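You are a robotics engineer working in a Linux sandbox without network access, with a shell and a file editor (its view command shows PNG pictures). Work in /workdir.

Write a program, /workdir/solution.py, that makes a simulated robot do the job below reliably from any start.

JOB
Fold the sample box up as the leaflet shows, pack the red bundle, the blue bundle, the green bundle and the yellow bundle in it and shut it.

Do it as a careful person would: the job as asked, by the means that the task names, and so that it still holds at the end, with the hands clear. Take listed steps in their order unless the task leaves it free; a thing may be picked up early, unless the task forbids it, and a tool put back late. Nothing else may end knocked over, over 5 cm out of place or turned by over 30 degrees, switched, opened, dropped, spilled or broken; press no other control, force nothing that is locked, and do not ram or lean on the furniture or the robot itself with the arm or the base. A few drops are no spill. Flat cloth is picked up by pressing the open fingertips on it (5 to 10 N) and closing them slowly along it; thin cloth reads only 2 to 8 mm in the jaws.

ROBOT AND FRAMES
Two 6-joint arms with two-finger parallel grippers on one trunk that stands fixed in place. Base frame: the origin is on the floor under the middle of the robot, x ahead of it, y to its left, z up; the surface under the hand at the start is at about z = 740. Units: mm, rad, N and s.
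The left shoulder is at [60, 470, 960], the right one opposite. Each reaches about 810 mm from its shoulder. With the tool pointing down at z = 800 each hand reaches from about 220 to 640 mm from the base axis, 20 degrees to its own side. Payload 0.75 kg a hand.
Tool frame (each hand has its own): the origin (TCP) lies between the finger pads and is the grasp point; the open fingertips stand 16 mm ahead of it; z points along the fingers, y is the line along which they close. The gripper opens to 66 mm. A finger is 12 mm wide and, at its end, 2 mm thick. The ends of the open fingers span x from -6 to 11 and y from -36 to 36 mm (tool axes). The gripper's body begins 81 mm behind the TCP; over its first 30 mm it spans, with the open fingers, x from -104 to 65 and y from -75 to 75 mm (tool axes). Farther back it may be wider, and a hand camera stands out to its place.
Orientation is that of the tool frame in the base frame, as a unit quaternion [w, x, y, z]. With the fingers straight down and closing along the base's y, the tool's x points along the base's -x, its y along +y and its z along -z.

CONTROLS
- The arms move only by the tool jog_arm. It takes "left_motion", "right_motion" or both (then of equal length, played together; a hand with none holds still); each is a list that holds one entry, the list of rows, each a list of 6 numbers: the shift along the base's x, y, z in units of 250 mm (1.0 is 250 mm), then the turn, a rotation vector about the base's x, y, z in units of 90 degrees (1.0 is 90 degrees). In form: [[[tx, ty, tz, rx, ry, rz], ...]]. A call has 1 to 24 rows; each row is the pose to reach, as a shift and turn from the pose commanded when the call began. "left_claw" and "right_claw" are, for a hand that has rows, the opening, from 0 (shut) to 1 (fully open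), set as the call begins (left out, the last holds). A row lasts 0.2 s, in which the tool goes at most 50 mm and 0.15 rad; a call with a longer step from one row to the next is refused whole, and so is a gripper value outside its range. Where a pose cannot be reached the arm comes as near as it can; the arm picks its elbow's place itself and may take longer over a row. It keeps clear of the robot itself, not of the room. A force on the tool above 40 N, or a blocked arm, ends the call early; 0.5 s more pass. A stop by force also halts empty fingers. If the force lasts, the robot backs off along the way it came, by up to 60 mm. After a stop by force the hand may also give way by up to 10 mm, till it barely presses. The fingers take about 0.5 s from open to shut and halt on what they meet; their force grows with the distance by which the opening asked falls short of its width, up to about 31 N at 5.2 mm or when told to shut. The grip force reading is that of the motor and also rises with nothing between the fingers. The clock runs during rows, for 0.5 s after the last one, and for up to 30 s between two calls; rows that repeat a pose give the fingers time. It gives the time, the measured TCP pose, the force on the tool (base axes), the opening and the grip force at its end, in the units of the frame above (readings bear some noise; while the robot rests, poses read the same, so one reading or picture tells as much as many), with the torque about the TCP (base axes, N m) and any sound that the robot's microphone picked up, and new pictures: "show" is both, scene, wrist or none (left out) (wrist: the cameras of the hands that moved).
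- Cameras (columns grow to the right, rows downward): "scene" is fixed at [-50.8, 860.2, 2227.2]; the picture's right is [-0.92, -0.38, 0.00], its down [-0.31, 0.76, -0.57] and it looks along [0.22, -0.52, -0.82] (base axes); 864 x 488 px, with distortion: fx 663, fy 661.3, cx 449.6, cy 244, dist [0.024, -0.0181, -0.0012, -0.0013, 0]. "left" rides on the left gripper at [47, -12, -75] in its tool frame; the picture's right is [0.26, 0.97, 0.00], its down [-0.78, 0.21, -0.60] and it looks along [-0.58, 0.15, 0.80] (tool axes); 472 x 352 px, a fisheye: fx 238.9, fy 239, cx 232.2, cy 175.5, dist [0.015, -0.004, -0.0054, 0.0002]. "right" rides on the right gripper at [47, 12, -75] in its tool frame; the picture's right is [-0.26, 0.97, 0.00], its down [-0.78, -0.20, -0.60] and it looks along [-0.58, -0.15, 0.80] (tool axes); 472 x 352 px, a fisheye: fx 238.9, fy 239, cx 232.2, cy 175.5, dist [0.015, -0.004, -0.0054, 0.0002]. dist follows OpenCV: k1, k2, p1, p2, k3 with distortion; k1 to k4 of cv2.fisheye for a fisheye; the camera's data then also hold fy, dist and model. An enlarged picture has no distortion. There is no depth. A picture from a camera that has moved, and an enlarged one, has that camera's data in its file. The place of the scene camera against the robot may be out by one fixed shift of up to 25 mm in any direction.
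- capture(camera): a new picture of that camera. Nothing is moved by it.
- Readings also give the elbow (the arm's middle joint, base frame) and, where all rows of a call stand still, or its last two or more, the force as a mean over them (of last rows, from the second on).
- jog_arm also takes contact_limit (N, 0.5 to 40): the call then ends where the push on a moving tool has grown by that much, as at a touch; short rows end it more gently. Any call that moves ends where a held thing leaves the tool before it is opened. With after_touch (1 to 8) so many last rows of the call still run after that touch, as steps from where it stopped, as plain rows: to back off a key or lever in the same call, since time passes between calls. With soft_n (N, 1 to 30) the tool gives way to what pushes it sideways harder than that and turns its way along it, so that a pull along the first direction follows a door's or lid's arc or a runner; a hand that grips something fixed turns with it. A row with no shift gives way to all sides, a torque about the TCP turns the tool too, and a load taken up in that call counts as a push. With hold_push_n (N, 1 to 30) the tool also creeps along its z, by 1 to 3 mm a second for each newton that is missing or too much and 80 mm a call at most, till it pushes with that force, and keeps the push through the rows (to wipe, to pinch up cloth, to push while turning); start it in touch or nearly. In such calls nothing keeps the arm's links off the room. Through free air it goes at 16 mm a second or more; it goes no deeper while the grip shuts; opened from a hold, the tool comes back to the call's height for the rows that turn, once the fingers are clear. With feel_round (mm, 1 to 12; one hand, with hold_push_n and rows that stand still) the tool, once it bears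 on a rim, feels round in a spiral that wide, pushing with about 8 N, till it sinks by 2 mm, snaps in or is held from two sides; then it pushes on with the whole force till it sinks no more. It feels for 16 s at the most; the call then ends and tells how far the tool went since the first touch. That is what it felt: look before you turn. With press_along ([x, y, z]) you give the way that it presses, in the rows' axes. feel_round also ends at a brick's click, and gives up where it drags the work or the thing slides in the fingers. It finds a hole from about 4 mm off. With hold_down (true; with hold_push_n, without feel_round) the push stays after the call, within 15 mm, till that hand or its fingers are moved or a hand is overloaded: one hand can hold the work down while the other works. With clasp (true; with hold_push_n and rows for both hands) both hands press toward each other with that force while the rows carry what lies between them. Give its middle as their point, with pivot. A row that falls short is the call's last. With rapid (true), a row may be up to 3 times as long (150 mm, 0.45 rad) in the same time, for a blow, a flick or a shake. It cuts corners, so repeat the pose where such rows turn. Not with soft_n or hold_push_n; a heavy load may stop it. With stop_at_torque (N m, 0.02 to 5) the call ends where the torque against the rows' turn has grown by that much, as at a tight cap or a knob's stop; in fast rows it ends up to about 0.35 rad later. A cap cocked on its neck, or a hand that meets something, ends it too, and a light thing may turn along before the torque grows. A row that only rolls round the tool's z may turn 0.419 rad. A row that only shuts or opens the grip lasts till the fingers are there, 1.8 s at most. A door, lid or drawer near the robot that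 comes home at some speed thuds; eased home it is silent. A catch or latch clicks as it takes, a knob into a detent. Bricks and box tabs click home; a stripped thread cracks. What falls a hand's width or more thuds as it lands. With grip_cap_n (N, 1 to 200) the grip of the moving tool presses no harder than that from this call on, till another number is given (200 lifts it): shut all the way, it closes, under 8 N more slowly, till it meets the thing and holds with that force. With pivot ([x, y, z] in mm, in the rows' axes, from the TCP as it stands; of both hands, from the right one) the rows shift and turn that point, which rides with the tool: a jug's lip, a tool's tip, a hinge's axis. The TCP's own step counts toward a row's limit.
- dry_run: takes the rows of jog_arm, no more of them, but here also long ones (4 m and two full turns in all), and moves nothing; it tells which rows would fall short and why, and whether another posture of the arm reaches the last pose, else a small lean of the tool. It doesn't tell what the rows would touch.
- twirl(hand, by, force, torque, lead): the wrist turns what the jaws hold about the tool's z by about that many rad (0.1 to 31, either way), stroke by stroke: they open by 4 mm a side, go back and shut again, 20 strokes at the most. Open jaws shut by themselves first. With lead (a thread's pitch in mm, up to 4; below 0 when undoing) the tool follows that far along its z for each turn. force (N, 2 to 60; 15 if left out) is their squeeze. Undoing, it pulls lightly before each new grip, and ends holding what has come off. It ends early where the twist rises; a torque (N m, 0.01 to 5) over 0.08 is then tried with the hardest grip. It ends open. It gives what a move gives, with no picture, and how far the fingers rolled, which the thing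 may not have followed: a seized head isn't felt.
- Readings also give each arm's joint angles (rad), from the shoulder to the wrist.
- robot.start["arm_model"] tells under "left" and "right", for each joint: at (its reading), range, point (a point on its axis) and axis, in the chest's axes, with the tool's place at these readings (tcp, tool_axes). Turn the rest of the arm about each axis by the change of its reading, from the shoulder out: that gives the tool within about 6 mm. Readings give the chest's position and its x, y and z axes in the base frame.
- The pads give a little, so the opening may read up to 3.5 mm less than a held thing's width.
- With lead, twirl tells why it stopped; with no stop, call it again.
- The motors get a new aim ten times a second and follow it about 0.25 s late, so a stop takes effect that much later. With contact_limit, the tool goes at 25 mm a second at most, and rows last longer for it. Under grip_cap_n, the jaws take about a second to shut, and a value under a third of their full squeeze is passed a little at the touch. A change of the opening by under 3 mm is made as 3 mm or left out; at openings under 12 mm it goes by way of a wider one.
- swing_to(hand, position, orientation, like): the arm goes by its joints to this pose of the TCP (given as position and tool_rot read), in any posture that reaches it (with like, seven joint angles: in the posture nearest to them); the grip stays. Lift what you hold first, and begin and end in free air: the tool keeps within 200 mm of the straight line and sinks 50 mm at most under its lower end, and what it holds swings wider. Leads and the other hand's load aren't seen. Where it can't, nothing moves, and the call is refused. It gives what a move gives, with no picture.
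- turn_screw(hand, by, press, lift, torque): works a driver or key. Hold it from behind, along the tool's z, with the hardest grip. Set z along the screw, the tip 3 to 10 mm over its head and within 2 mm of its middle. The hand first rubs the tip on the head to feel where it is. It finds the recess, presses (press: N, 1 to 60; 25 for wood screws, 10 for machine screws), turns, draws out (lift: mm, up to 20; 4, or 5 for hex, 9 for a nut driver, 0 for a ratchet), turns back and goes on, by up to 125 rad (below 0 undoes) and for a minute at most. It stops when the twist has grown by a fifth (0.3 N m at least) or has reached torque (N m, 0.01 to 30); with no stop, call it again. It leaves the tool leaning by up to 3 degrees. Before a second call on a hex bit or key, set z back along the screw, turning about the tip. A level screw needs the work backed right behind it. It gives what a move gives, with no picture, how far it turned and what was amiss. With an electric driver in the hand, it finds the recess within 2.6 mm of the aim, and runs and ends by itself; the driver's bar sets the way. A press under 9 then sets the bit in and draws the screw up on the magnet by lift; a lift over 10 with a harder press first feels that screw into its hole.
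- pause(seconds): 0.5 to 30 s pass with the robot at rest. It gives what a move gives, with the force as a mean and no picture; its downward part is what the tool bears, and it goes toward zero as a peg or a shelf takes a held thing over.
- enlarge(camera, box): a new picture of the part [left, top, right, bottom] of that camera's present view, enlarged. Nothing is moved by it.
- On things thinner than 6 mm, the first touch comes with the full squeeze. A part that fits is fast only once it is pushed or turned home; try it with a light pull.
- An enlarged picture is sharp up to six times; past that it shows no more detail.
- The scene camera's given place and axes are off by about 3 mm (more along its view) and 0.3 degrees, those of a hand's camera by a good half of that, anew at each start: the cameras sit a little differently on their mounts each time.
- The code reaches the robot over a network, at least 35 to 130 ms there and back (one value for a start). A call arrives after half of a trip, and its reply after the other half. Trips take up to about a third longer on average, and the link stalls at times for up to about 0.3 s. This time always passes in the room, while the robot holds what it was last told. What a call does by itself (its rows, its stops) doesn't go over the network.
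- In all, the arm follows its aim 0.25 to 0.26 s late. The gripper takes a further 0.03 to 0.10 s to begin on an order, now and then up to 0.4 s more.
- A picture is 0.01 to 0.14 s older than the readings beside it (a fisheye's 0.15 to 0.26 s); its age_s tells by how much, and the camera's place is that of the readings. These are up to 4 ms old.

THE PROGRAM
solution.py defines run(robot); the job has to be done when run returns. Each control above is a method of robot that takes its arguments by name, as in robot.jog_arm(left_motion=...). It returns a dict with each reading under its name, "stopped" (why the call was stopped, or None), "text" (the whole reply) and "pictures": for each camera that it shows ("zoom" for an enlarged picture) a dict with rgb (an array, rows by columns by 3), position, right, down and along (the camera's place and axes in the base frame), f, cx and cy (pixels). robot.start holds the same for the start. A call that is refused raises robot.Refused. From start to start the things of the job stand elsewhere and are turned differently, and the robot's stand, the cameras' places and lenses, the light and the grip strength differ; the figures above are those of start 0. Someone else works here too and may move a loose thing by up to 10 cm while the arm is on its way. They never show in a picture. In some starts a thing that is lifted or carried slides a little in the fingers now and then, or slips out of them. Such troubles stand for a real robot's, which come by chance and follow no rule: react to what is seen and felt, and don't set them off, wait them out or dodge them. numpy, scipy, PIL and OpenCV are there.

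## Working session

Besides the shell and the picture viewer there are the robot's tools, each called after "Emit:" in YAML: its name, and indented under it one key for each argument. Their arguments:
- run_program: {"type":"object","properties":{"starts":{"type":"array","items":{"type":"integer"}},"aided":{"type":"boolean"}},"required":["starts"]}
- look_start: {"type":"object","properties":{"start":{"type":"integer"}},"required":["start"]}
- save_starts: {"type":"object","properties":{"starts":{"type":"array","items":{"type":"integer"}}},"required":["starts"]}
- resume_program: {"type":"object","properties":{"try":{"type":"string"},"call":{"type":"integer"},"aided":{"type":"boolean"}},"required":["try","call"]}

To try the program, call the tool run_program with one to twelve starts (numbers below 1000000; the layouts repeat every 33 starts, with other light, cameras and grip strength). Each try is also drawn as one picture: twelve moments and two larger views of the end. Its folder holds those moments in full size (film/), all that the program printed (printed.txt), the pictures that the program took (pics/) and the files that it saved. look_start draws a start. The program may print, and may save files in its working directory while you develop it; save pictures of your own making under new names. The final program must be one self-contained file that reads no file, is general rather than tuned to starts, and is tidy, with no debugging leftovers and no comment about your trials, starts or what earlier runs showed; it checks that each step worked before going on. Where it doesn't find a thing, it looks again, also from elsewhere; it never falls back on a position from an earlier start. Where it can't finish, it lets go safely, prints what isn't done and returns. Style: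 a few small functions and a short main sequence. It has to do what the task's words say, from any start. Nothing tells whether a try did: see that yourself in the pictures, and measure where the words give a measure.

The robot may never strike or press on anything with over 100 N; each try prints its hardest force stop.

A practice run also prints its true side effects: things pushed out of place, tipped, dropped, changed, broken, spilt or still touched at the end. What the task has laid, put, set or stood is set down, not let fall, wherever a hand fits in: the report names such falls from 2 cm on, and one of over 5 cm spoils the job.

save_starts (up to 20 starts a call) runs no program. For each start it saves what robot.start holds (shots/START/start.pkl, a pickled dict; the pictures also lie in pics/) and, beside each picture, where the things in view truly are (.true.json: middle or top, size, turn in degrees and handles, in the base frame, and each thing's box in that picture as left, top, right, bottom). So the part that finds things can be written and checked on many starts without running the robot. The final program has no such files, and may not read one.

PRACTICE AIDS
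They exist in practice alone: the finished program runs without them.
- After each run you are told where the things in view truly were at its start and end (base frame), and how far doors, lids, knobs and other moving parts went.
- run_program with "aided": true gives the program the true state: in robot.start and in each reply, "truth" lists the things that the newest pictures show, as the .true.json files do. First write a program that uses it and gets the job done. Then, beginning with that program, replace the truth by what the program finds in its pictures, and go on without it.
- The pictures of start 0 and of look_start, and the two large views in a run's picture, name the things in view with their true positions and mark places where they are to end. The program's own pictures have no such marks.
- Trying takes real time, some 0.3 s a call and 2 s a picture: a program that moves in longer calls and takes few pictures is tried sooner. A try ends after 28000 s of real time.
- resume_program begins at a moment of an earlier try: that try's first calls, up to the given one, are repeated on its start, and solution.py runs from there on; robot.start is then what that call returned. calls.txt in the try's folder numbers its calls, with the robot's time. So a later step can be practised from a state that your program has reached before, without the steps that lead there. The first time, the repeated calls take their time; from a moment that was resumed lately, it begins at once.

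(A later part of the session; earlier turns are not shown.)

```bash
cd /workdir/src; cat 1_blank.py 2_arms.py
```

```text
"""Fold the sample box up from its flat blank, pack the four bundles in it and shut it.

Folded card springs back, so a panel is bent past its final angle and held there for a moment.
One hand holds the box down while the other folds. After each action the hand cameras measure
the box's place and creases, and the action is repeated until they show it done.

Lengths are in mm, forces in N and torques in N mm. The angles of creases, hands and bundles
are in degrees; those of joints and the box's heading are in rad.
"""
import copy
from collections import namedtuple
from contextlib import suppress

import cv2
import numpy as np
from numpy.linalg import norm
from scipy.spatial.transform import Rotation

TABLE = 740.0
UP = np.array([0.0, 0.0, 1.0])
DOWN = np.diag([-1.0, 1.0, -1.0])  # tool axes with the fingers down, closing along y
NO_PUSH = np.zeros(3)
OPEN = 66


class Failed(Exception):
    """Something that could not be carried through."""


# ---- Geometry ------------------------------------------------------------------------------------

def vec(*values):
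    return np.array(values, float)


def unit(v):
    return np.asarray(v, float) / norm(v)


def dots(a, b):
    return (a * b).sum(-1, keepdims=True)


def rotation(vector):
    return Rotation.from_rotvec(vector).as_matrix()


def rotvec(matrix):
    return Rotation.from_matrix(matrix).as_rotvec()


def turned(x=0, y=0, z=0):
    """The rotation by these degrees about z, then y, then x."""
    return Rotation.from_euler('XYZ', [x, y, z], degrees=True).as_matrix()


def inside(corners, points):
    """Which of the points lie within the polygon."""
    a = vec(*corners)
    b = np.roll(a, -1, 0)
    x, y = points[:, :1], points[:, 1:2]
    slope = (b[:, 0] - a[:, 0]) / (b[:, 1] - a[:, 1] + 1e-12)
    crossings = ((a[:, 1] > y) != (b[:, 1] > y)) & (x < a[:, 0] + slope * (y - a[:, 1]))
    return crossings.sum(1) % 2 == 1


# ---- The box -------------------------------------------------------------------------------------
# Its frame has the origin on the table under the middle of its base, x toward the robot and y
# toward the lid. A panel hangs from its parent at a crease, which bears the panel's name.

Panel = namedtuple('Panel', 'parent pivot outward corners')


def blank_panels():
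    """The panels as they lie in the flat blank."""
    def lengthwise(parent, y, half):
        return Panel(parent, (0, y), (0, np.sign(y)), half + [(-u, v) for u, v in half[::-1]])

    def sideways(sign, parent, x, y, outward, corners):
        return Panel(parent, (sign * x, y), outward, [(sign * u, v) for u, v in corners][::sign])

    panels = {
        'base': lengthwise(None, 0, [(96.5, -91.6), (96.5, 91.6)]),
        'front_wall': lengthwise('base', -91.6, [(98, -140.6), (98, -97), (96.5, -91.6)]),
        'wall_top': lengthwise('front_wall', -140.6, [(94, -147.5), (94, -140.6)]),
        'inner_wall': lengthwise('wall_top', -147.5, [
            (36, -194.3), (37, -197), (70, -197), (71, -194.3), (91, -194.3), (94, -147.5)]),
        'back_wall': lengthwise('base', 91.6, [(96.5, 91.6), (96.5, 140.6)]),
        'lid': lengthwise('back_wall', 140.6, [(92.6, 140.6), (92.6, 313.6)]),
        'flap': lengthwise('lid', 313.6, [(87.3, 313.6), (75.7, 354.3)]),
    }
    for where, sign in (('near', 1), ('far', -1)):
        side = f'{where}_side'
        panels[side] = sideways(sign, 'base', 96.5, 0, (sign, 0), [
            (96.5, -88.8), (145.8, -88.8), (145.8, 88.8), (96.5, 88.8)])
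        panels[f'{where}_front_ear'] = sideways(sign, side, 122, -88.1, (0, -1), [
            (99.7, -148.3), (133.8, -148.3), (143.6, -128.5), (143.6, -88.8), (99.7, -88.8)])
        panels[f'{where}_back_ear'] = sideways(sign, side, 122, 88.1, (0, 1), [
            (99.7, 88.8), (143.6, 88.8), (143.6, 125), (133.8, 144.7), (99.7, 144.7)])
        panels[f'{where}_wing'] = sideways(sign, 'lid', 92.1, 227, (sign, 0), [
            (92.6, 147.4), (101, 149), (109, 154), (117, 163), (124, 175), (133, 192), (133, 291),
            (92.6, 307.3)])
    return panels


PANELS = blank_panels()
NAMES = list(PANELS)
CREASES = NAMES[1:]
TAB_SLOTS = [[(35, -87.4), (35, -82.8), (71.5, -82.8), (71.5, -87.4)],
             [(-71.5, -87.4), (-71.5, -82.8), (-35, -82.8), (-35, -87.4)]]
DEPTH = dict(near_side=49.3, far_side=49.3, near_wing=41, far_wing=41, inner_wall=46.8, flap=40.7)
HALF_CARD = 1.5


def outward(name):
    """The way from a panel's crease to its edge in the flat blank."""
    return vec(*PANELS[name].outward, 0)


def children(name):
    return [child for child in CREASES if PANELS[child].parent == name]


def carried(name):
    """A panel and all that hang from it."""
    return [name] + [other for child in children(name) for other in carried(child)]


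def panel_frames(angles):
    """For each panel, the rotation and shift that take it from the flat blank to its folded place."""
    frames = {'base': (np.eye(3), HALF_CARD * UP)}
    for name in CREASES:
        axes, origin = frames[PANELS[name].parent]
        pivot = vec(*PANELS[name].pivot, 0)
        bend = rotation(np.cross(outward(name), UP) * np.radians(angles.get(name, 0)))
        frames[name] = axes @ bend, origin + axes @ (pivot - bend @ pivot)
    return frames


def panel_axes(angles, name, along):
    """A point of a panel's crease, the way from it to the panel's edge, and its inner normal."""
    x, y = PANELS[name].pivot
    axes, origin = panel_frames(angles)[name]
    crease = vec(along, y, 0) if outward(name)[1] else vec(x, along, 0)
    return axes @ crease + origin, axes @ outward(name), axes[:, 2]


def edge_samples(step=5):
    """Points along the panels' edges, as rows of: panel, x, y, outward normal, and the panel's
    parent where the edge is their crease, else -1."""
    def covers(name, point):
        return name is not None and inside(PANELS[name].corners, point[None])[0]

    samples = []
    for index, (name, panel) in enumerate(PANELS.items()):
        for corners in [panel.corners] + (TAB_SLOTS if name == 'base' else []):
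            for a, b in zip(vec(*corners), np.roll(corners, -1, 0)):
                count = int(norm(b - a) / step + 0.06)
                out = unit(b - a)[::-1] * [1, -1]
                for point in a + np.outer(np.arange(count) + 0.5, b - a) / max(count, 1):
                    beyond = point + 0.8 * out
                    parent = NAMES.index(panel.parent) if covers(panel.parent, beyond) else -1
                    if not any(covers(child, beyond) for child in children(name)):
                        samples.append((index, *point, *out, parent))
    return vec(*samples)


EDGES = edge_samples()
MOVED_BY = np.array([[name in carried(crease) for crease in CREASES] for name in NAMES])


def contours(angles, eye):
    """The box's contours as an eye sees them: panel, point, outward normal, tangent, and whether
    more card lies behind."""
    axes, origins = (vec(*part) for part in zip(*panel_frames(angles).values()))
    panel, parent = EDGES[:, [0, 5]].astype(int).T

    def folded(which, xy):
        return np.einsum('nij,nj->ni', axes[which, :, :2], xy)

    points = folded(panel, EDGES[:, 1:3]) + origins[panel]
    out, normal = folded(panel, EDGES[:, 3:5]), axes[panel, :, 2]
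    tangent = np.cross(normal, out)
    across = np.cross(tangent, eye - points)
    across *= np.sign(dots(across, out)) / norm(across, axis=1, keepdims=True)
    points += HALF_CARD * np.where(parent[:, None] < 0, normal * np.sign(dots(across, normal)), across)
    hidden = (parent >= 0) & (dots(across, folded(parent, EDGES[:, 3:5]))[:, 0] > -0.1)
    backed = np.zeros(len(points), bool)
    for index, name in enumerate(NAMES):
        start = (eye - origins[index]) @ axes[index]
        for margin in (0.7, 2.5):
            ray = (points + across * margin - origins[index]) @ axes[index] - start
            reach = (HALF_CARD * np.sign(start[2]) - start[2]) / (ray[:, 2] + 1e-9)
            hit = inside(PANELS[name].corners, start[:2] + ray[:, :2] * reach[:, None])
            hit &= (reach > 0) & (panel != index)
            hidden |= hit & (reach < 1.004)
            backed |= hit
    return [part[~hidden] for part in (panel, points, across, tangent, backed)]


class Box:
    """Where the box stands (x, y, heading) and how far each crease is folded.

    side is -1 where the lid points to the robot's left; the box's frame is then mirrored."""

    def __init__(self, place, side=1):
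        self.side = side
        self.angles = dict.fromkeys(CREASES, 0.0)
        self.put(place)

    def put(self, place):
        self.place = vec(*place)
        self.origin = vec(*place[:2], TABLE)
        self.axes = rotation(UP * place[2]) * [self.side, 1, 1]

    def copy(self, **angles):
        twin = Box(self.place, self.side)
        twin.angles = {**self.angles, **angles}
        return twin

    def world(self, points):
        return self.origin + points @ self.axes.T

    def local(self, points):
        return (points - self.origin) @ self.axes

    def at(self, point, axes, push=NO_PUSH):
        """A fingertip's pose and push, taken from the box's frame to the base frame."""
        return self.world(vec(*point)), self.axes @ axes * [1, self.side, 1], self.axes @ vec(*push)

    def gap_to(self, place):
        """The shift and the shortest turn that lead to another place."""
        x, y, turn = place - self.place
        return vec(x, y, (turn + np.pi) % (2 * np.pi) - np.pi)

    def polygons(self):
        """The corners of each panel, in the base frame."""
        return [self.world(vec(*PANELS[name].corners) @ axes[:, :2].T + origin)
                for name, (axes, origin) in panel_frames(self.angles).items()]

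    def rim(self):
        """Points along the card's edges, in the base frame."""
        return np.vstack([self.world(EDGES[EDGES[:, 0] == index, 1:3] @ axes[:, :2].T + origin)
                          for index, (axes, origin) in enumerate(panel_frames(self.angles).values())])

    def height(self):
        return self.rim()[:, 2].max() - TABLE


# ---- The arms ------------------------------------------------------------------------------------
# A pose is (point, axes) or (point, axes, push).

JOINTS = [0, 1, 3, 4, 5, 6]  # the readings that belong to real joints
TIP = 16.0  # from the TCP to the fingertips
STIFFNESS = vec(60, 200, 175, 60, 60, 15)  # N m per rad
FRICTION = vec(4, 11.5, 9, 3, 2.7, 5) / 1e3  # rad by which a joint trails its command
SAG = vec(0, 36, 31, 70, 70, 0) / 1e6  # rad per mm of lever under the hand's weight


class Arm:
    """One arm's kinematics, for a chosen point at its fingertips.

    offsets holds its calibration: six for the joints, three for the base, three for the camera.
    q is the posture as read, goal the one wanted, sent the one commanded."""

    def __init__(self, name, start):
        model, chest = start['arm_model'][name], UP * start['chest position'][2]
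        self.name, self.sign = name, 1 if name == 'left' else -1
        self.q0, self.limits = vec(*model['at'])[JOINTS], vec(*model['range'])[JOINTS]
        self.pivots = vec(*model['point'])[JOINTS] + chest
        self.joint_axes = [unit(model['axis'][joint]) for joint in JOINTS]
        self.axes0 = Rotation.from_matrix(vec(*model['tool_axes']).T).as_matrix()
        self.tip0 = vec(*model['tcp']) + chest + TIP * self.axes0[:, 2]
        self.shoulder = self.pivots[0][:2]
        self.offsets, self.point, self.trail = np.zeros(12), np.zeros(3), np.zeros(6)
        self.q = self.goal = self.sent = self.q0
        self.push, self.colour_cast, self.end = NO_PUSH, (0, 0), self.sign

    def read(self, reply):
        self.q = vec(*reply[f'{self.name}_joint angles'])[JOINTS]
        self.width, self.squeeze = reply[f'{self.name}_gripper_width'], reply[f'{self.name}_grasp_force']
        self.support = reply[f'{self.name}_contact_force'][2]

    def chain(self, q, point=(0, 0, 0)):
        """Position, axes and Jacobian of a point of the hand at these joint angles."""
        turn, shift, pivots, axes = np.eye(3), np.zeros(3), [], []
        for axis, pivot, angle in zip(self.joint_axes, self.pivots, q - self.q0):
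            pivots.append(turn @ pivot + shift)
            axes.append(turn @ axis)
            x, y, z = axis
            skew = vec([0, -z, y], [z, 0, -x], [-y, x, 0])
            joint = np.eye(3) + np.sin(angle) * skew + (1 - np.cos(angle)) * skew @ skew
            turn, shift = turn @ joint, shift + turn @ (pivot - joint @ pivot)
        position = turn @ (self.tip0 + self.axes0 @ point) + shift
        jacobian = np.hstack([np.cross(axes, position - vec(*pivots)), axes]).T
        return position, turn @ self.axes0, jacobian

    def pose(self, q):
        """Where the chosen point truly is at these joint readings."""
        position, axes, _ = self.chain(q + self.offsets[:6], self.point)
        return position + self.offsets[6:9], axes

    def tcp(self, q):
        """The TCP as the robot itself reckons it."""
        position, axes, _ = self.chain(q)
        return position - TIP * axes[:, 2], axes

    def twist(self):
        """How far the hand is twisted from the line to its shoulder."""
        return self.sign * np.degrees(self.goal[5])

    def solve(self, point, axes, q):
        """The joint readings near q for a true pose, and by how much they miss it."""
        weight = vec(1, 1, 1, 100, 100, 100)
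        low, high = self.limits[:, 0] + [0.1, 0.1, 0.25, 0.1, 0.1, 0.05], self.limits[:, 1] - 0.05
        for _ in range(60):
            here, here_axes, jacobian = self.chain(q + self.offsets[:6], self.point)
            miss = np.r_[point - self.offsets[6:9] - here, rotvec(axes @ here_axes.T)] * weight
            if norm(miss) < 0.05:
                break
            jacobian = jacobian * weight[:, None]
            step = np.linalg.solve(jacobian.T @ jacobian + 10 * np.eye(6), jacobian.T @ miss)
            q = np.clip(q + step * min(1, 0.3 / np.abs(step).max()), low, high)
        return q, norm(miss)

    def command(self, q, push=NO_PUSH):
        """Take q as the goal; gives what the soft joints must be told to stand there and push."""
        self.trail = np.clip(self.trail + (q - self.goal) / 0.002, -1, 1)
        self.goal, self.push = q, push
        _, axes, jacobian = self.chain(q)
        lever = jacobian[2] + np.cross(jacobian[3:].T, -130 * axes[:, 2])[:, 2]
        torque = self.chain(q, self.point)[2][:3].T @ push / 1000
        return q + SAG * lever + FRICTION * self.trail + torque / STIFFNESS

    def settle(self):
        """Take the arm's present posture as its goal."""
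        self.goal, self.trail = self.q, np.zeros(6)
        self.sent = self.command(self.q)

    def camera(self, picture, q):
        """The true place and axes of the hand's camera for a picture taken at q."""
        position, axes, _ = self.chain(q, self.point)
        true_position, true_axes = self.pose(q)
        error = true_axes @ axes.T
        eye = true_position + error @ (vec(*picture['position']) - position) + true_axes @ self.offsets[9:]
        given = vec(picture['right'], picture['down'], picture['along']).T
        return eye, error @ Rotation.from_matrix(given).as_matrix()


def interpolate(paths, step):
    """Cut the arms' lists of poses into equally many rows of at most step mm."""
    rows = {arm: [(*arm.pose(arm.goal), arm.push)] for arm in paths}
    for index in range(max(map(len, paths.values()))):
        legs = {}
        for arm, path in paths.items():
            point, axes, push = rows[arm][-1]
            to_point, to_axes, to_push = (*path[min(index, len(path) - 1)], NO_PUSH)[:3]
            legs[arm] = to_point - point, rotvec(to_axes @ axes.T), to_push - push
        count = 1 + int(max((norm(leg, axis=1) / [step, 0.09, 5]).max() for leg in legs.values()))
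        for arm, (shift, turn, more) in legs.items():
            point, axes, push = rows[arm][-1]
            rows[arm] += [(point + shift * u, rotation(turn * u) @ axes, push + more * u)
                          for u in np.arange(1, count + 1) / count]
    return {arm: poses[1:] for arm, poses in rows.items()}


def subdivide(commands):
    """Put in as many joint commands between these as keep each row within jog_arm's limits."""
    rows = {arm: [arm.sent] for arm in commands}
    for row in zip(*commands.values()):
        legs = [(*arm.tcp(rows[arm][-1]), *arm.tcp(q)) for arm, q in zip(commands, row)]
        parts = 1 + int(max(max(norm(to_point - point) / 47, norm(rotvec(to_axes @ axes.T)) / 0.14)
                            for point, axes, to_point, to_axes in legs))
        for arm, q in zip(commands, row):
            rows[arm] += list(np.linspace(rows[arm][-1], q, parts + 1)[1:])
    return {arm: postures[1:] for arm, postures in rows.items()}


class Rig:
    """Both arms, moved through poses in the base frame."""

    def __init__(self, robot):
        self.robot, self.clicks, self.jolted = robot, 0, False
        self.arms = [Arm(name, robot.start) for name in ('left', 'right')]
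        self.read(robot.start)

    def read(self, reply):
        self.reply = reply
        for arm in self.arms:
            arm.read(reply)

    def call(self, control, **args):
        """Use one of the robot's controls; a call that is refused, stopped or falls short fails."""
        try:
            reply = getattr(self.robot, control)(**args)
        except self.robot.Refused as why:
            raise Failed(why) from why
        self.read(reply)
        heard = [line for line in reply['text'].splitlines() if line.startswith('heard')]
        self.clicks += sum(line.count('click') for line in heard)
        trouble = reply['stopped'] or [text for key, text in reply.items() if 'out of reach' in key]
        if trouble:
            self.jolted = True
            for arm in self.arms:
                arm.settle()
            raise Failed(trouble)

    def pause(self, seconds):
        self.call('pause', seconds=seconds)

    def swing(self, arm, point, axes):
        """Bring an arm through free air to a pose."""
        arm.goal = arm.q
        arm.sent = arm.command(arm.solve(point, axes, arm.q)[0])
        position, tool_axes = arm.tcp(arm.sent)
        x, y, z, w = Rotation.from_matrix(tool_axes).as_quat()
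        self.call('swing_to', hand=arm.name, position=position.tolist(), orientation=[w, x, y, z],
                  like=np.insert(arm.sent, 2, 0).tolist())

    def resync(self):
        """A stop leaves the commanded poses unknown; a swing to where the hands are sets them anew."""
        if self.jolted:
            for arm in self.arms:
                self.swing(arm, *arm.pose(arm.goal))
        self.jolted = False

    def move(self, paths, step=30, hold=0, slack=6, **options):
        """Lead each arm through its list of poses, step mm a row, then stand for hold rows."""
        plans = {}
        for arm, poses in interpolate(paths, step).items():
            q, plans[arm] = arm.goal, []
            for point, axes, push in poses:
                q, miss = arm.solve(point, axes, q)
                if miss > slack:
                    raise Failed(f'the {arm.name} arm cannot reach {point.round()}')
                plans[arm].append((q, push))
        self.play({arm: [arm.command(*row) for row in plan + plan[-1:] * hold]
                   for arm, plan in plans.items()}, **options)

    def play(self, commands, jaws=(), show='none', **options):
        """Send joint commands as rows of jog_arm; jaws gives openings in mm."""
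        rows = subdivide(commands)
        count = max(map(len, rows.values()))
        for first in range(0, count, 24):
            args = dict(options, show=show if first + 24 >= count else 'none')
            for arm in rows:
                origin, origin_axes = arm.tcp(arm.sent)
                part = rows[arm][first:first + 24]
                arm.sent = part[-1]
                args[f'{arm.name}_motion'] = [[
                    np.r_[(position - origin) / 250, rotvec(axes @ origin_axes.T) / (np.pi / 2)].tolist()
                    for position, axes in map(arm.tcp, part)]]
                if arm in jaws:
                    args[f'{arm.name}_claw'] = float(np.clip(jaws[arm] / OPEN, 0, 1))
            self.call('jog_arm', **args)

    def rise(self, arms, height=100):
        """Stop pushing and go straight up."""
        poses = {arm: arm.pose(arm.goal) for arm in arms}
        self.move({arm: [(point, axes), (vec(*point[:2], max(point[2], TABLE + height)), axes)]
                   for arm, (point, axes) in poses.items()}, step=20, slack=60)

    def unwind(self):
        """Roll a wrist that is twisted far round part of the way back."""
        for arm in self.arms:
            if abs(arm.goal[5]) > 1.8:
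                self.play({arm: [arm.command(np.r_[arm.goal[:5], np.copysign(1.5, arm.goal[5])])]})

    def let_go(self):
        """Open both hands where they are and lift them clear."""
        for _ in range(3):
            for arm in self.arms:
                arm.settle()
            with suppress(Failed):
                self.move({arm: [arm.pose(arm.q)] for arm in self.arms}, hold=2, slack=60,
                          jaws={arm: max(arm.width + 12, 30) for arm in self.arms})
                self.rise(self.arms)
                return

    def views(self, paths, **options):
        """Move, and give a view from each hand that moved."""
        self.move(paths, hold=2, show='wrist', **options)
        return [View(self.reply['pictures'][arm.name], arm) for arm in paths]
```

```bash
cd /workdir/src; cat 3_sight.py
```

```text
# ---- Sight ---------------------------------------------------------------------------------------

CELL, FINE_CELL = 5.0, 2.0
GRID, FINE_GRID = (
    np.stack(np.meshgrid(np.arange(0, 900, cell), np.arange(-800, 800, cell), indexing='ij'), -1)
    for cell in (CELL, FINE_CELL))
BANDS = {  # in the order of packing
    'red': lambda hue, warmth: (hue > 0.45) & (hue - warmth > 0.35),
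    'blue': lambda hue, warmth: warmth < -0.13,
    'green': lambda hue, warmth: (hue < -0.27) & (warmth - hue > 0.72),
    'yellow': lambda hue, warmth: (warmth > 0.62) & (hue > -0.15),
}
Bundle = namedtuple('Bundle', 'xy axis distance')
Profiles = namedtuple('Profiles', 'panel points pixels out rate backed')


def sample(image, pixels):
    pixels = pixels.astype(np.float32)
    return cv2.remap(image, pixels[..., 0], pixels[..., 1], cv2.INTER_LINEAR)


def fill(image, pixels):
    cv2.fillPoly(image, [(pixels * 8).astype(np.int32)], 1, shift=3)


def widened(cells, by):
    """The cells of GRID within that distance of the given ones."""
    return cv2.distanceTransform((~cells).astype(np.uint8), cv2.DIST_L2, 5) * CELL <= by


class View:
    """A hand camera's picture, with the camera's place and axes.

    hue is log(red / green) and warmth log(green / blue), both balanced on the green mat."""

    def __init__(self, picture, arm):
        self.picture, self.arm, self.q = picture, arm, arm.q
        self.eye, self.axes = arm.camera(picture, arm.q)
        self.log = np.log(cv2.GaussianBlur(picture['rgb'].astype(np.float32), (0, 0), 0.7) + 8)
        hue, warmth = self.log[..., 0] - self.log[..., 1], self.log[..., 1] - self.log[..., 2]
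        green = (warmth - hue > 0.33) & (self.log[..., 1] > 3.8)
        if green.mean() > 0.04:
            arm.colour_cast = np.median(hue[green]) + 0.19, np.median(warmth[green]) - 0.24
        self.hue, self.warmth = hue - np.float32(arm.colour_cast[0]), warmth - np.float32(arm.colour_cast[1])
        self.card = ((self.hue > 0.05) & (self.warmth > 0.17)).astype(np.float32)
        self.mat = ((self.hue < -0.08) & (self.warmth > 0.1)).astype(np.float32)

    def project(self, points):
        """The pixels of base-frame points, through the fisheye lens."""
        lens, rays = self.picture, (points - self.eye) @ self.axes
        radius = np.hypot(rays[..., 0], rays[..., 1])
        angle = np.arctan2(radius, rays[..., 2])
        bent = angle * np.polyval([*lens['dist'][::-1], 1], np.minimum(angle ** 2, 1.7))
        scale = bent / np.maximum(radius, 1e-9)
        return rays[..., :2] * scale[..., None] * [lens['f'], lens['fy']] + [lens['cx'], lens['cy']]

    def from_above(self, image, grid=GRID, height=0.0):
        """The image laid on a grid over the table, for things at that height."""
        return sample(image, self.project(np.dstack([grid, np.full(grid.shape[:2], TABLE + height)])))

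    def profiles(self, box):
        """The box's contours in this picture. out leads away from each in the picture, and rate
        tells how far a contour shifts that way as its point moves."""
        panel, points, across, tangent, backed = contours(box.angles, box.local(self.eye))
        points = box.world(points)
        pixels = self.project(points)
        gradient = np.stack([self.project(points + step) - pixels for step in np.eye(3)], -1)
        along, away = (np.einsum('nij,nj->ni', gradient, way @ box.axes.T) for way in (tangent, across))
        out = along[:, ::-1] * [1, -1] / norm(along, axis=1, keepdims=True)
        out *= np.sign(dots(out, away))
        rate = np.einsum('ni,nij->nj', out, gradient)
        framed = ((pixels > 3) & (pixels < vec(*self.hue.shape[::-1]) - 4)).all(1)
        seen = framed & (norm(along, axis=1) > 0.2)
        return Profiles(*(part[seen] for part in (panel, points, pixels, out, rate, backed)))

    def rim_offsets(self, profiles, reach):
        """How many pixels out from each contour the card gives way to mat; nan where it does not."""
        steps = np.arange(-reach - 2, reach + 2.1, 0.5)
        hue = sample(self.hue, profiles.pixels[:, None] + profiles.out[:, None] * steps[:, None])
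        slope, steps = hue[:, 3:-5] - hue[:, 5:-3], steps[4:-4]
        score = np.where((hue[:, :-8] > 0.05) & (hue[:, 8:] < -0.07), slope, 0)
        score = score * np.exp(-(steps / reach) ** 2)
        rows, best = np.arange(len(score)), score.argmax(1).clip(1, len(steps) - 2)
        before, peak, after = (slope[rows, best + shift] for shift in (-1, 0, 1))
        fraction = np.clip(0.5 * (before - after) / (before - 2 * peak + after - 1e-9), -1, 1)
        return np.where(score[rows, best] > 0.015, steps[best] + 0.5 * fraction, np.nan)


def shadow(box, eye=1e6 * UP):
    """The cells of GRID that the box hides from an eye."""
    image = np.zeros(GRID.shape[:2], np.uint8)
    for corners in box.polygons():
        cast = eye + (corners - eye) * (eye[2] - TABLE) / np.maximum(eye[2] - corners[:, 2:], 20)
        fill(image, (cast[:, :2] - GRID[0, 0])[:, ::-1] / CELL)
    return image


def likeness(box, views):
    """How much more card than mat the pictures show where the box would be."""
    total = 0
    for view in views:
        covered = np.zeros(view.card.shape, np.uint8)
        for corners in box.polygons():
            border = np.hstack(np.linspace(corners, np.roll(corners, -1, 0), 8)).reshape(-1, 3)
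            fill(covered, view.project(border))
        total += ((view.card - view.mat) * covered).sum()
    return total


def search(views, box, turns, span):
    """Move the box, by up to span and by one of the turns, to where it best matches the card seen."""
    start, margin, candidates = box.place, int(span / CELL), []
    maps = [np.pad(view.from_above(view.card - view.mat), margin) for view in views]
    for turn in np.radians(turns):
        box.put(start + [0, 0, turn])
        score = 0
        for view, seen in zip(views, maps):
            shape = shadow(box, view.eye)
            template = 2 * shape.astype(np.float32) - cv2.dilate(shape, np.ones((13, 13)))
            score = score + cv2.matchTemplate(seen, template, cv2.TM_CCORR)
        shift = (vec(*np.unravel_index(score.argmax(), score.shape)) - margin) * CELL
        candidates.append((score.max(), start + [*shift, turn]))
    box.put(max(candidates, key=lambda candidate: candidate[0])[1])


def rim_equations(views, box, reach):
    """How many pixels the card's rim lies off the box's contours, and how that changes with the
    unknowns: 3 for the box's place, one for each of the 14 creases and 6 for each camera."""
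    frames = [panel_axes(box.angles, name, 0) for name in CREASES]
    pivots = box.world(vec(*[crease for crease, _, _ in frames]))
    hinges = box.side * vec(*[np.cross(way, normal) for _, way, normal in frames]) @ box.axes.T
    rates, misses = [], []
    for index, view in enumerate(views):
        seen = view.profiles(box)
        if not len(seen.points):
            continue
        rows = np.zeros((len(seen.points), 17 + 6 * len(views)))
        rows[:, :3] = np.c_[seen.rate[:, :2], np.cross(seen.points - box.origin, seen.rate)[:, 2]]
        swing = np.cross(hinges, seen.points[:, None] - pivots)
        rows[:, 3:17] = (swing * seen.rate[:, None]).sum(2) * MOVED_BY[seen.panel]
        rows[:, 17 + 6 * index:][:, :6] = -np.c_[seen.rate, np.cross(seen.points - view.eye, seen.rate)]
        offsets = view.rim_offsets(seen, reach)
        use = ~seen.backed & np.isfinite(offsets)
        rates += list(rows[use])
        misses += list(offsets[use])
    return vec(*rates), vec(*misses)


def fit(views, box, box_play, crease_play, camera_play, reaches):
    """Fit the box's place, its creases and the cameras to the card's rim on the mat, each within
    its play. Gives the misses in pixels and the information matrix."""
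    play = np.r_[box_play, box_play, box_play / 150,
                 np.radians([crease_play.get(name, 0.01) for name in CREASES]),
                 np.tile(np.repeat([camera_play, camera_play / 250], 3), len(views))]
    prior, moved = np.diag(play ** -2.0), np.zeros(len(play))
    for reach in reaches:
        rates, misses = rim_equations(views, box, reach)
        if len(misses) < 10:
            return np.zeros(0), prior
        step, noise = np.zeros(len(play)), max(reach / 4, 0.6)
        for tolerance in noise * vec(3, 1, 1, 1, 1):
            weighted = rates.T / (noise * (1 + ((misses - rates @ step) / tolerance) ** 2)) ** 2
            information = weighted @ rates + prior
            step = np.linalg.solve(information, weighted @ misses - prior @ moved)
        moved += step
        box.put(box.place + step[:3])
        for name, turn in zip(CREASES, np.degrees(step[3:17])):
            box.angles[name] += turn
        for view, change in zip(views, step[17:].reshape(-1, 6)):
            view.eye, view.axes = view.eye + change[:3], rotation(change[3:]) @ view.axes
    return np.abs(misses - rates @ step), information


def evidence(views, box, crease):
    """How well the pictures bear out the edges of the panels that hang from a crease."""
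    total = 0
    for view in views:
        seen = view.profiles(box)
        use = MOVED_BY[seen.panel, CREASES.index(crease)]
        if use.any():
            across = seen.pixels[use, None] + seen.out[use, None] * vec(-4, -1.5, 1.5, 4)[:, None]
            card, mat, shade = (sample(image, across) for image in (view.card, view.mat, view.log[..., 1]))
            on_mat = card[:, 0] * (mat[:, 3] - card[:, 3]) + 0.5 * card[:, 1] * mat[:, 2]
            contrast = np.minimum(np.abs(shade[:, 1] - shade[:, 2]) / 0.08, 1)
            on_card = card[:, 0] * card[:, 3] * (contrast - 0.3)
            total += (np.where(seen.backed[use], on_card, on_mat) - mat[:, 0]).sum()
    return total


def scan(views, box, crease, low, high):
    """Set a crease to the angle in that range that the pictures bear out best."""
    def score(angle):
        return evidence(views, box.copy(**{crease: angle}), crease)

    rough = max(np.arange(low, high + 1, 3.0), key=score)
    box.angles[crease] = max(rough + np.arange(-2, 3), key=score)


def track(views, box, ranges):
    """Bring a guess at the box up to date with the views. Gives it, and the views as they fit it."""
    start, views, fits = box.place, [copy.copy(view) for view in views], []
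    for look_around in (False, True):
        box.put(start)
        if look_around:
            search(views, box, range(-30, 31, 5), 130)
        misses, _ = fit(views, box, 20, {}, 0.01, (20, 14, 10, 7, 5))
        fits.append(((misses < 1.5).sum(), box.place))
    box.put(max(fits, key=lambda found: found[0])[1])
    for crease in [*ranges, *list(ranges)[:-1]]:
        scan(views, box, crease, *ranges[crease])
    fit(views, box, 10, {name: 5 if name in ranges else 1.5 for name in CREASES}, 1, (5, 4, 3, 3))
    return box, views


def band_shapes(band):
    """The middle, long axis and area of each patch of a colour that has the size of a band."""
    band = cv2.morphologyEx(band.astype(np.uint8), cv2.MORPH_OPEN, np.ones((3, 3)))
    count, groups = cv2.connectedComponents(cv2.dilate(band, np.ones((27, 27))))
    for group in range(1, count):
        middle, size, turn = cv2.minAreaRect(FINE_GRID[(groups == group) & (band > 0)].astype(np.float32))
        if 14 < min(size) < 45 and 50 < max(size) < 105:
            yield vec(*middle), turn + 90 * (size[0] < size[1]), size[0] * size[1]


def bundles_in(view, height=22.0):
    """The bundles in a view, by colour: bands that have cork on both sides."""
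    channels = np.dstack([view.hue, view.warmth, view.log.max(-1)])
    hue, warmth, light = view.from_above(channels, FINE_GRID, height).transpose(2, 0, 1)
    cork = ((hue > -0.04) & (warmth > 0.05) & (light > 3.7)).astype(np.float32)
    beside = vec(*[(x, y) for x in (-24, 0, 24) for y in (-19, -16, 16, 19)])
    found = {}
    for colour, is_band in BANDS.items():
        best = 0.3
        for xy, axis, area in band_shapes(is_band(hue, warmth) & (light > 3.9)):
            cells = (xy + beside @ turned(z=axis)[:2, :2].T - FINE_GRID[0, 0]) / FINE_CELL
            score = sample(cork, cells[None, :, ::-1]).mean() - abs(np.log(area / 1600)) / 3
            if score > best:
                best, found[colour] = score, Bundle(xy, axis, norm(view.eye - [*xy, TABLE + height]))
    return found


# ---- Calibration ---------------------------------------------------------------------------------

SIGHTS = [  # x, y to the hand's own side, height, turn, tilt and nod of each hand
    (400, 130, 180, 90, 0, 0), (330, 130, 100, 60, 10, -15), (480, 130, 90, 100, 20, 10),
    (420, 150, 80, 80, -15, 0), (330, 140, 90, 20, 0, 10), (460, 170, 110, 130, 10, -10),
    (380, 120, 60, 90, 25, 0)]
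OFFSET_PLAY = vec(0.012, 0.012, 0.015, 0.025, 0.025, 0.06, 3, 3, 3, 1.5, 1.5, 1.5)
Sighting = namedtuple('Sighting', 'support view blank weights')


def sighting(view, guess, turns, span):
    """Where a camera stands against the flat blank, and how many rim points support that."""
    view, blank = View(view.picture, view.arm), Box(guess)
    search([view], blank, turns, span)
    misses, information = fit([view], blank, 0.01, {}, 20, (30, 20, 14, 10, 7, 5, 3, 3))
    spread = np.linalg.inv(information)[17:, 17:] + np.diag(np.repeat([0.4, 0.002], 3) ** 2)
    return Sighting((misses < 1).sum(), view, blank, np.linalg.cholesky(np.linalg.inv(spread)).T)


def reconcile(arms, sightings, place):
    """Set the arms' offsets so that all sightings agree. Gives the blank's place and the worst miss."""
    def misses(unknowns):
        box, rows = Box(unknowns[24:]), []
        for arm, offsets in zip(arms, unknowns[:24].reshape(2, 12)):
            arm.offsets = offsets
            rows.append(offsets / OFFSET_PLAY)
        for _, view, blank, weights in sightings:
            eye, axes = view.arm.camera(view.picture, view.q)
            turn = rotvec(blank.axes @ box.axes.T @ axes @ view.axes.T)
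            rows.append(weights @ np.r_[blank.world(box.local(eye)) - view.eye, turn])
        return np.concatenate(rows)

    unknowns = np.r_[arms[0].offsets, arms[1].offsets, place]
    for _ in range(3):
        miss = misses(unknowns)
        rates = vec(*[(misses(unknowns + step) - miss) / 1e-4 for step in np.eye(27) * 1e-4]).T
        unknowns = unknowns - np.linalg.lstsq(rates, miss, rcond=None)[0]
    return unknowns[24:], norm(misses(unknowns)[24:].reshape(-1, 6), axis=1).max()


def calibrate(rig, ahead):
    """Find the flat blank, and learn from views of it where the hands truly are. Gives its place,
    or None where the views are too few or disagree."""
    sightings, place, middle = [], None, 0
    for x, y, z, turn, tilt, nod in SIGHTS:
        poses = {arm: [(vec(x + ahead, middle + arm.sign * y, TABLE + z),
                        turned(-arm.sign * tilt, nod, -arm.sign * turn) @ DOWN)] for arm in rig.arms}
        views = rig.views(poses, jaws=dict.fromkeys(poses, OPEN))
        if place is None:
            first = [sighting(view, (400, 0, heading), range(-90, 90, 6), 250)
                     for view in views for heading in (0, np.pi)]
            blank = max(first, key=lambda found: found.support).blank
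            place, middle = blank.place, np.clip(blank.world(vec(0, 80, 0))[1], -40, 40)
        new = [sighting(view, place, range(-8, 9, 4), 60) for view in views]
        sightings += [found for found in new if found.support > 60]
        if not sightings:
            return None
        place, worst = reconcile(rig.arms, sightings, place)
    return place if len(sightings) >= 10 and worst < 25 else None
```

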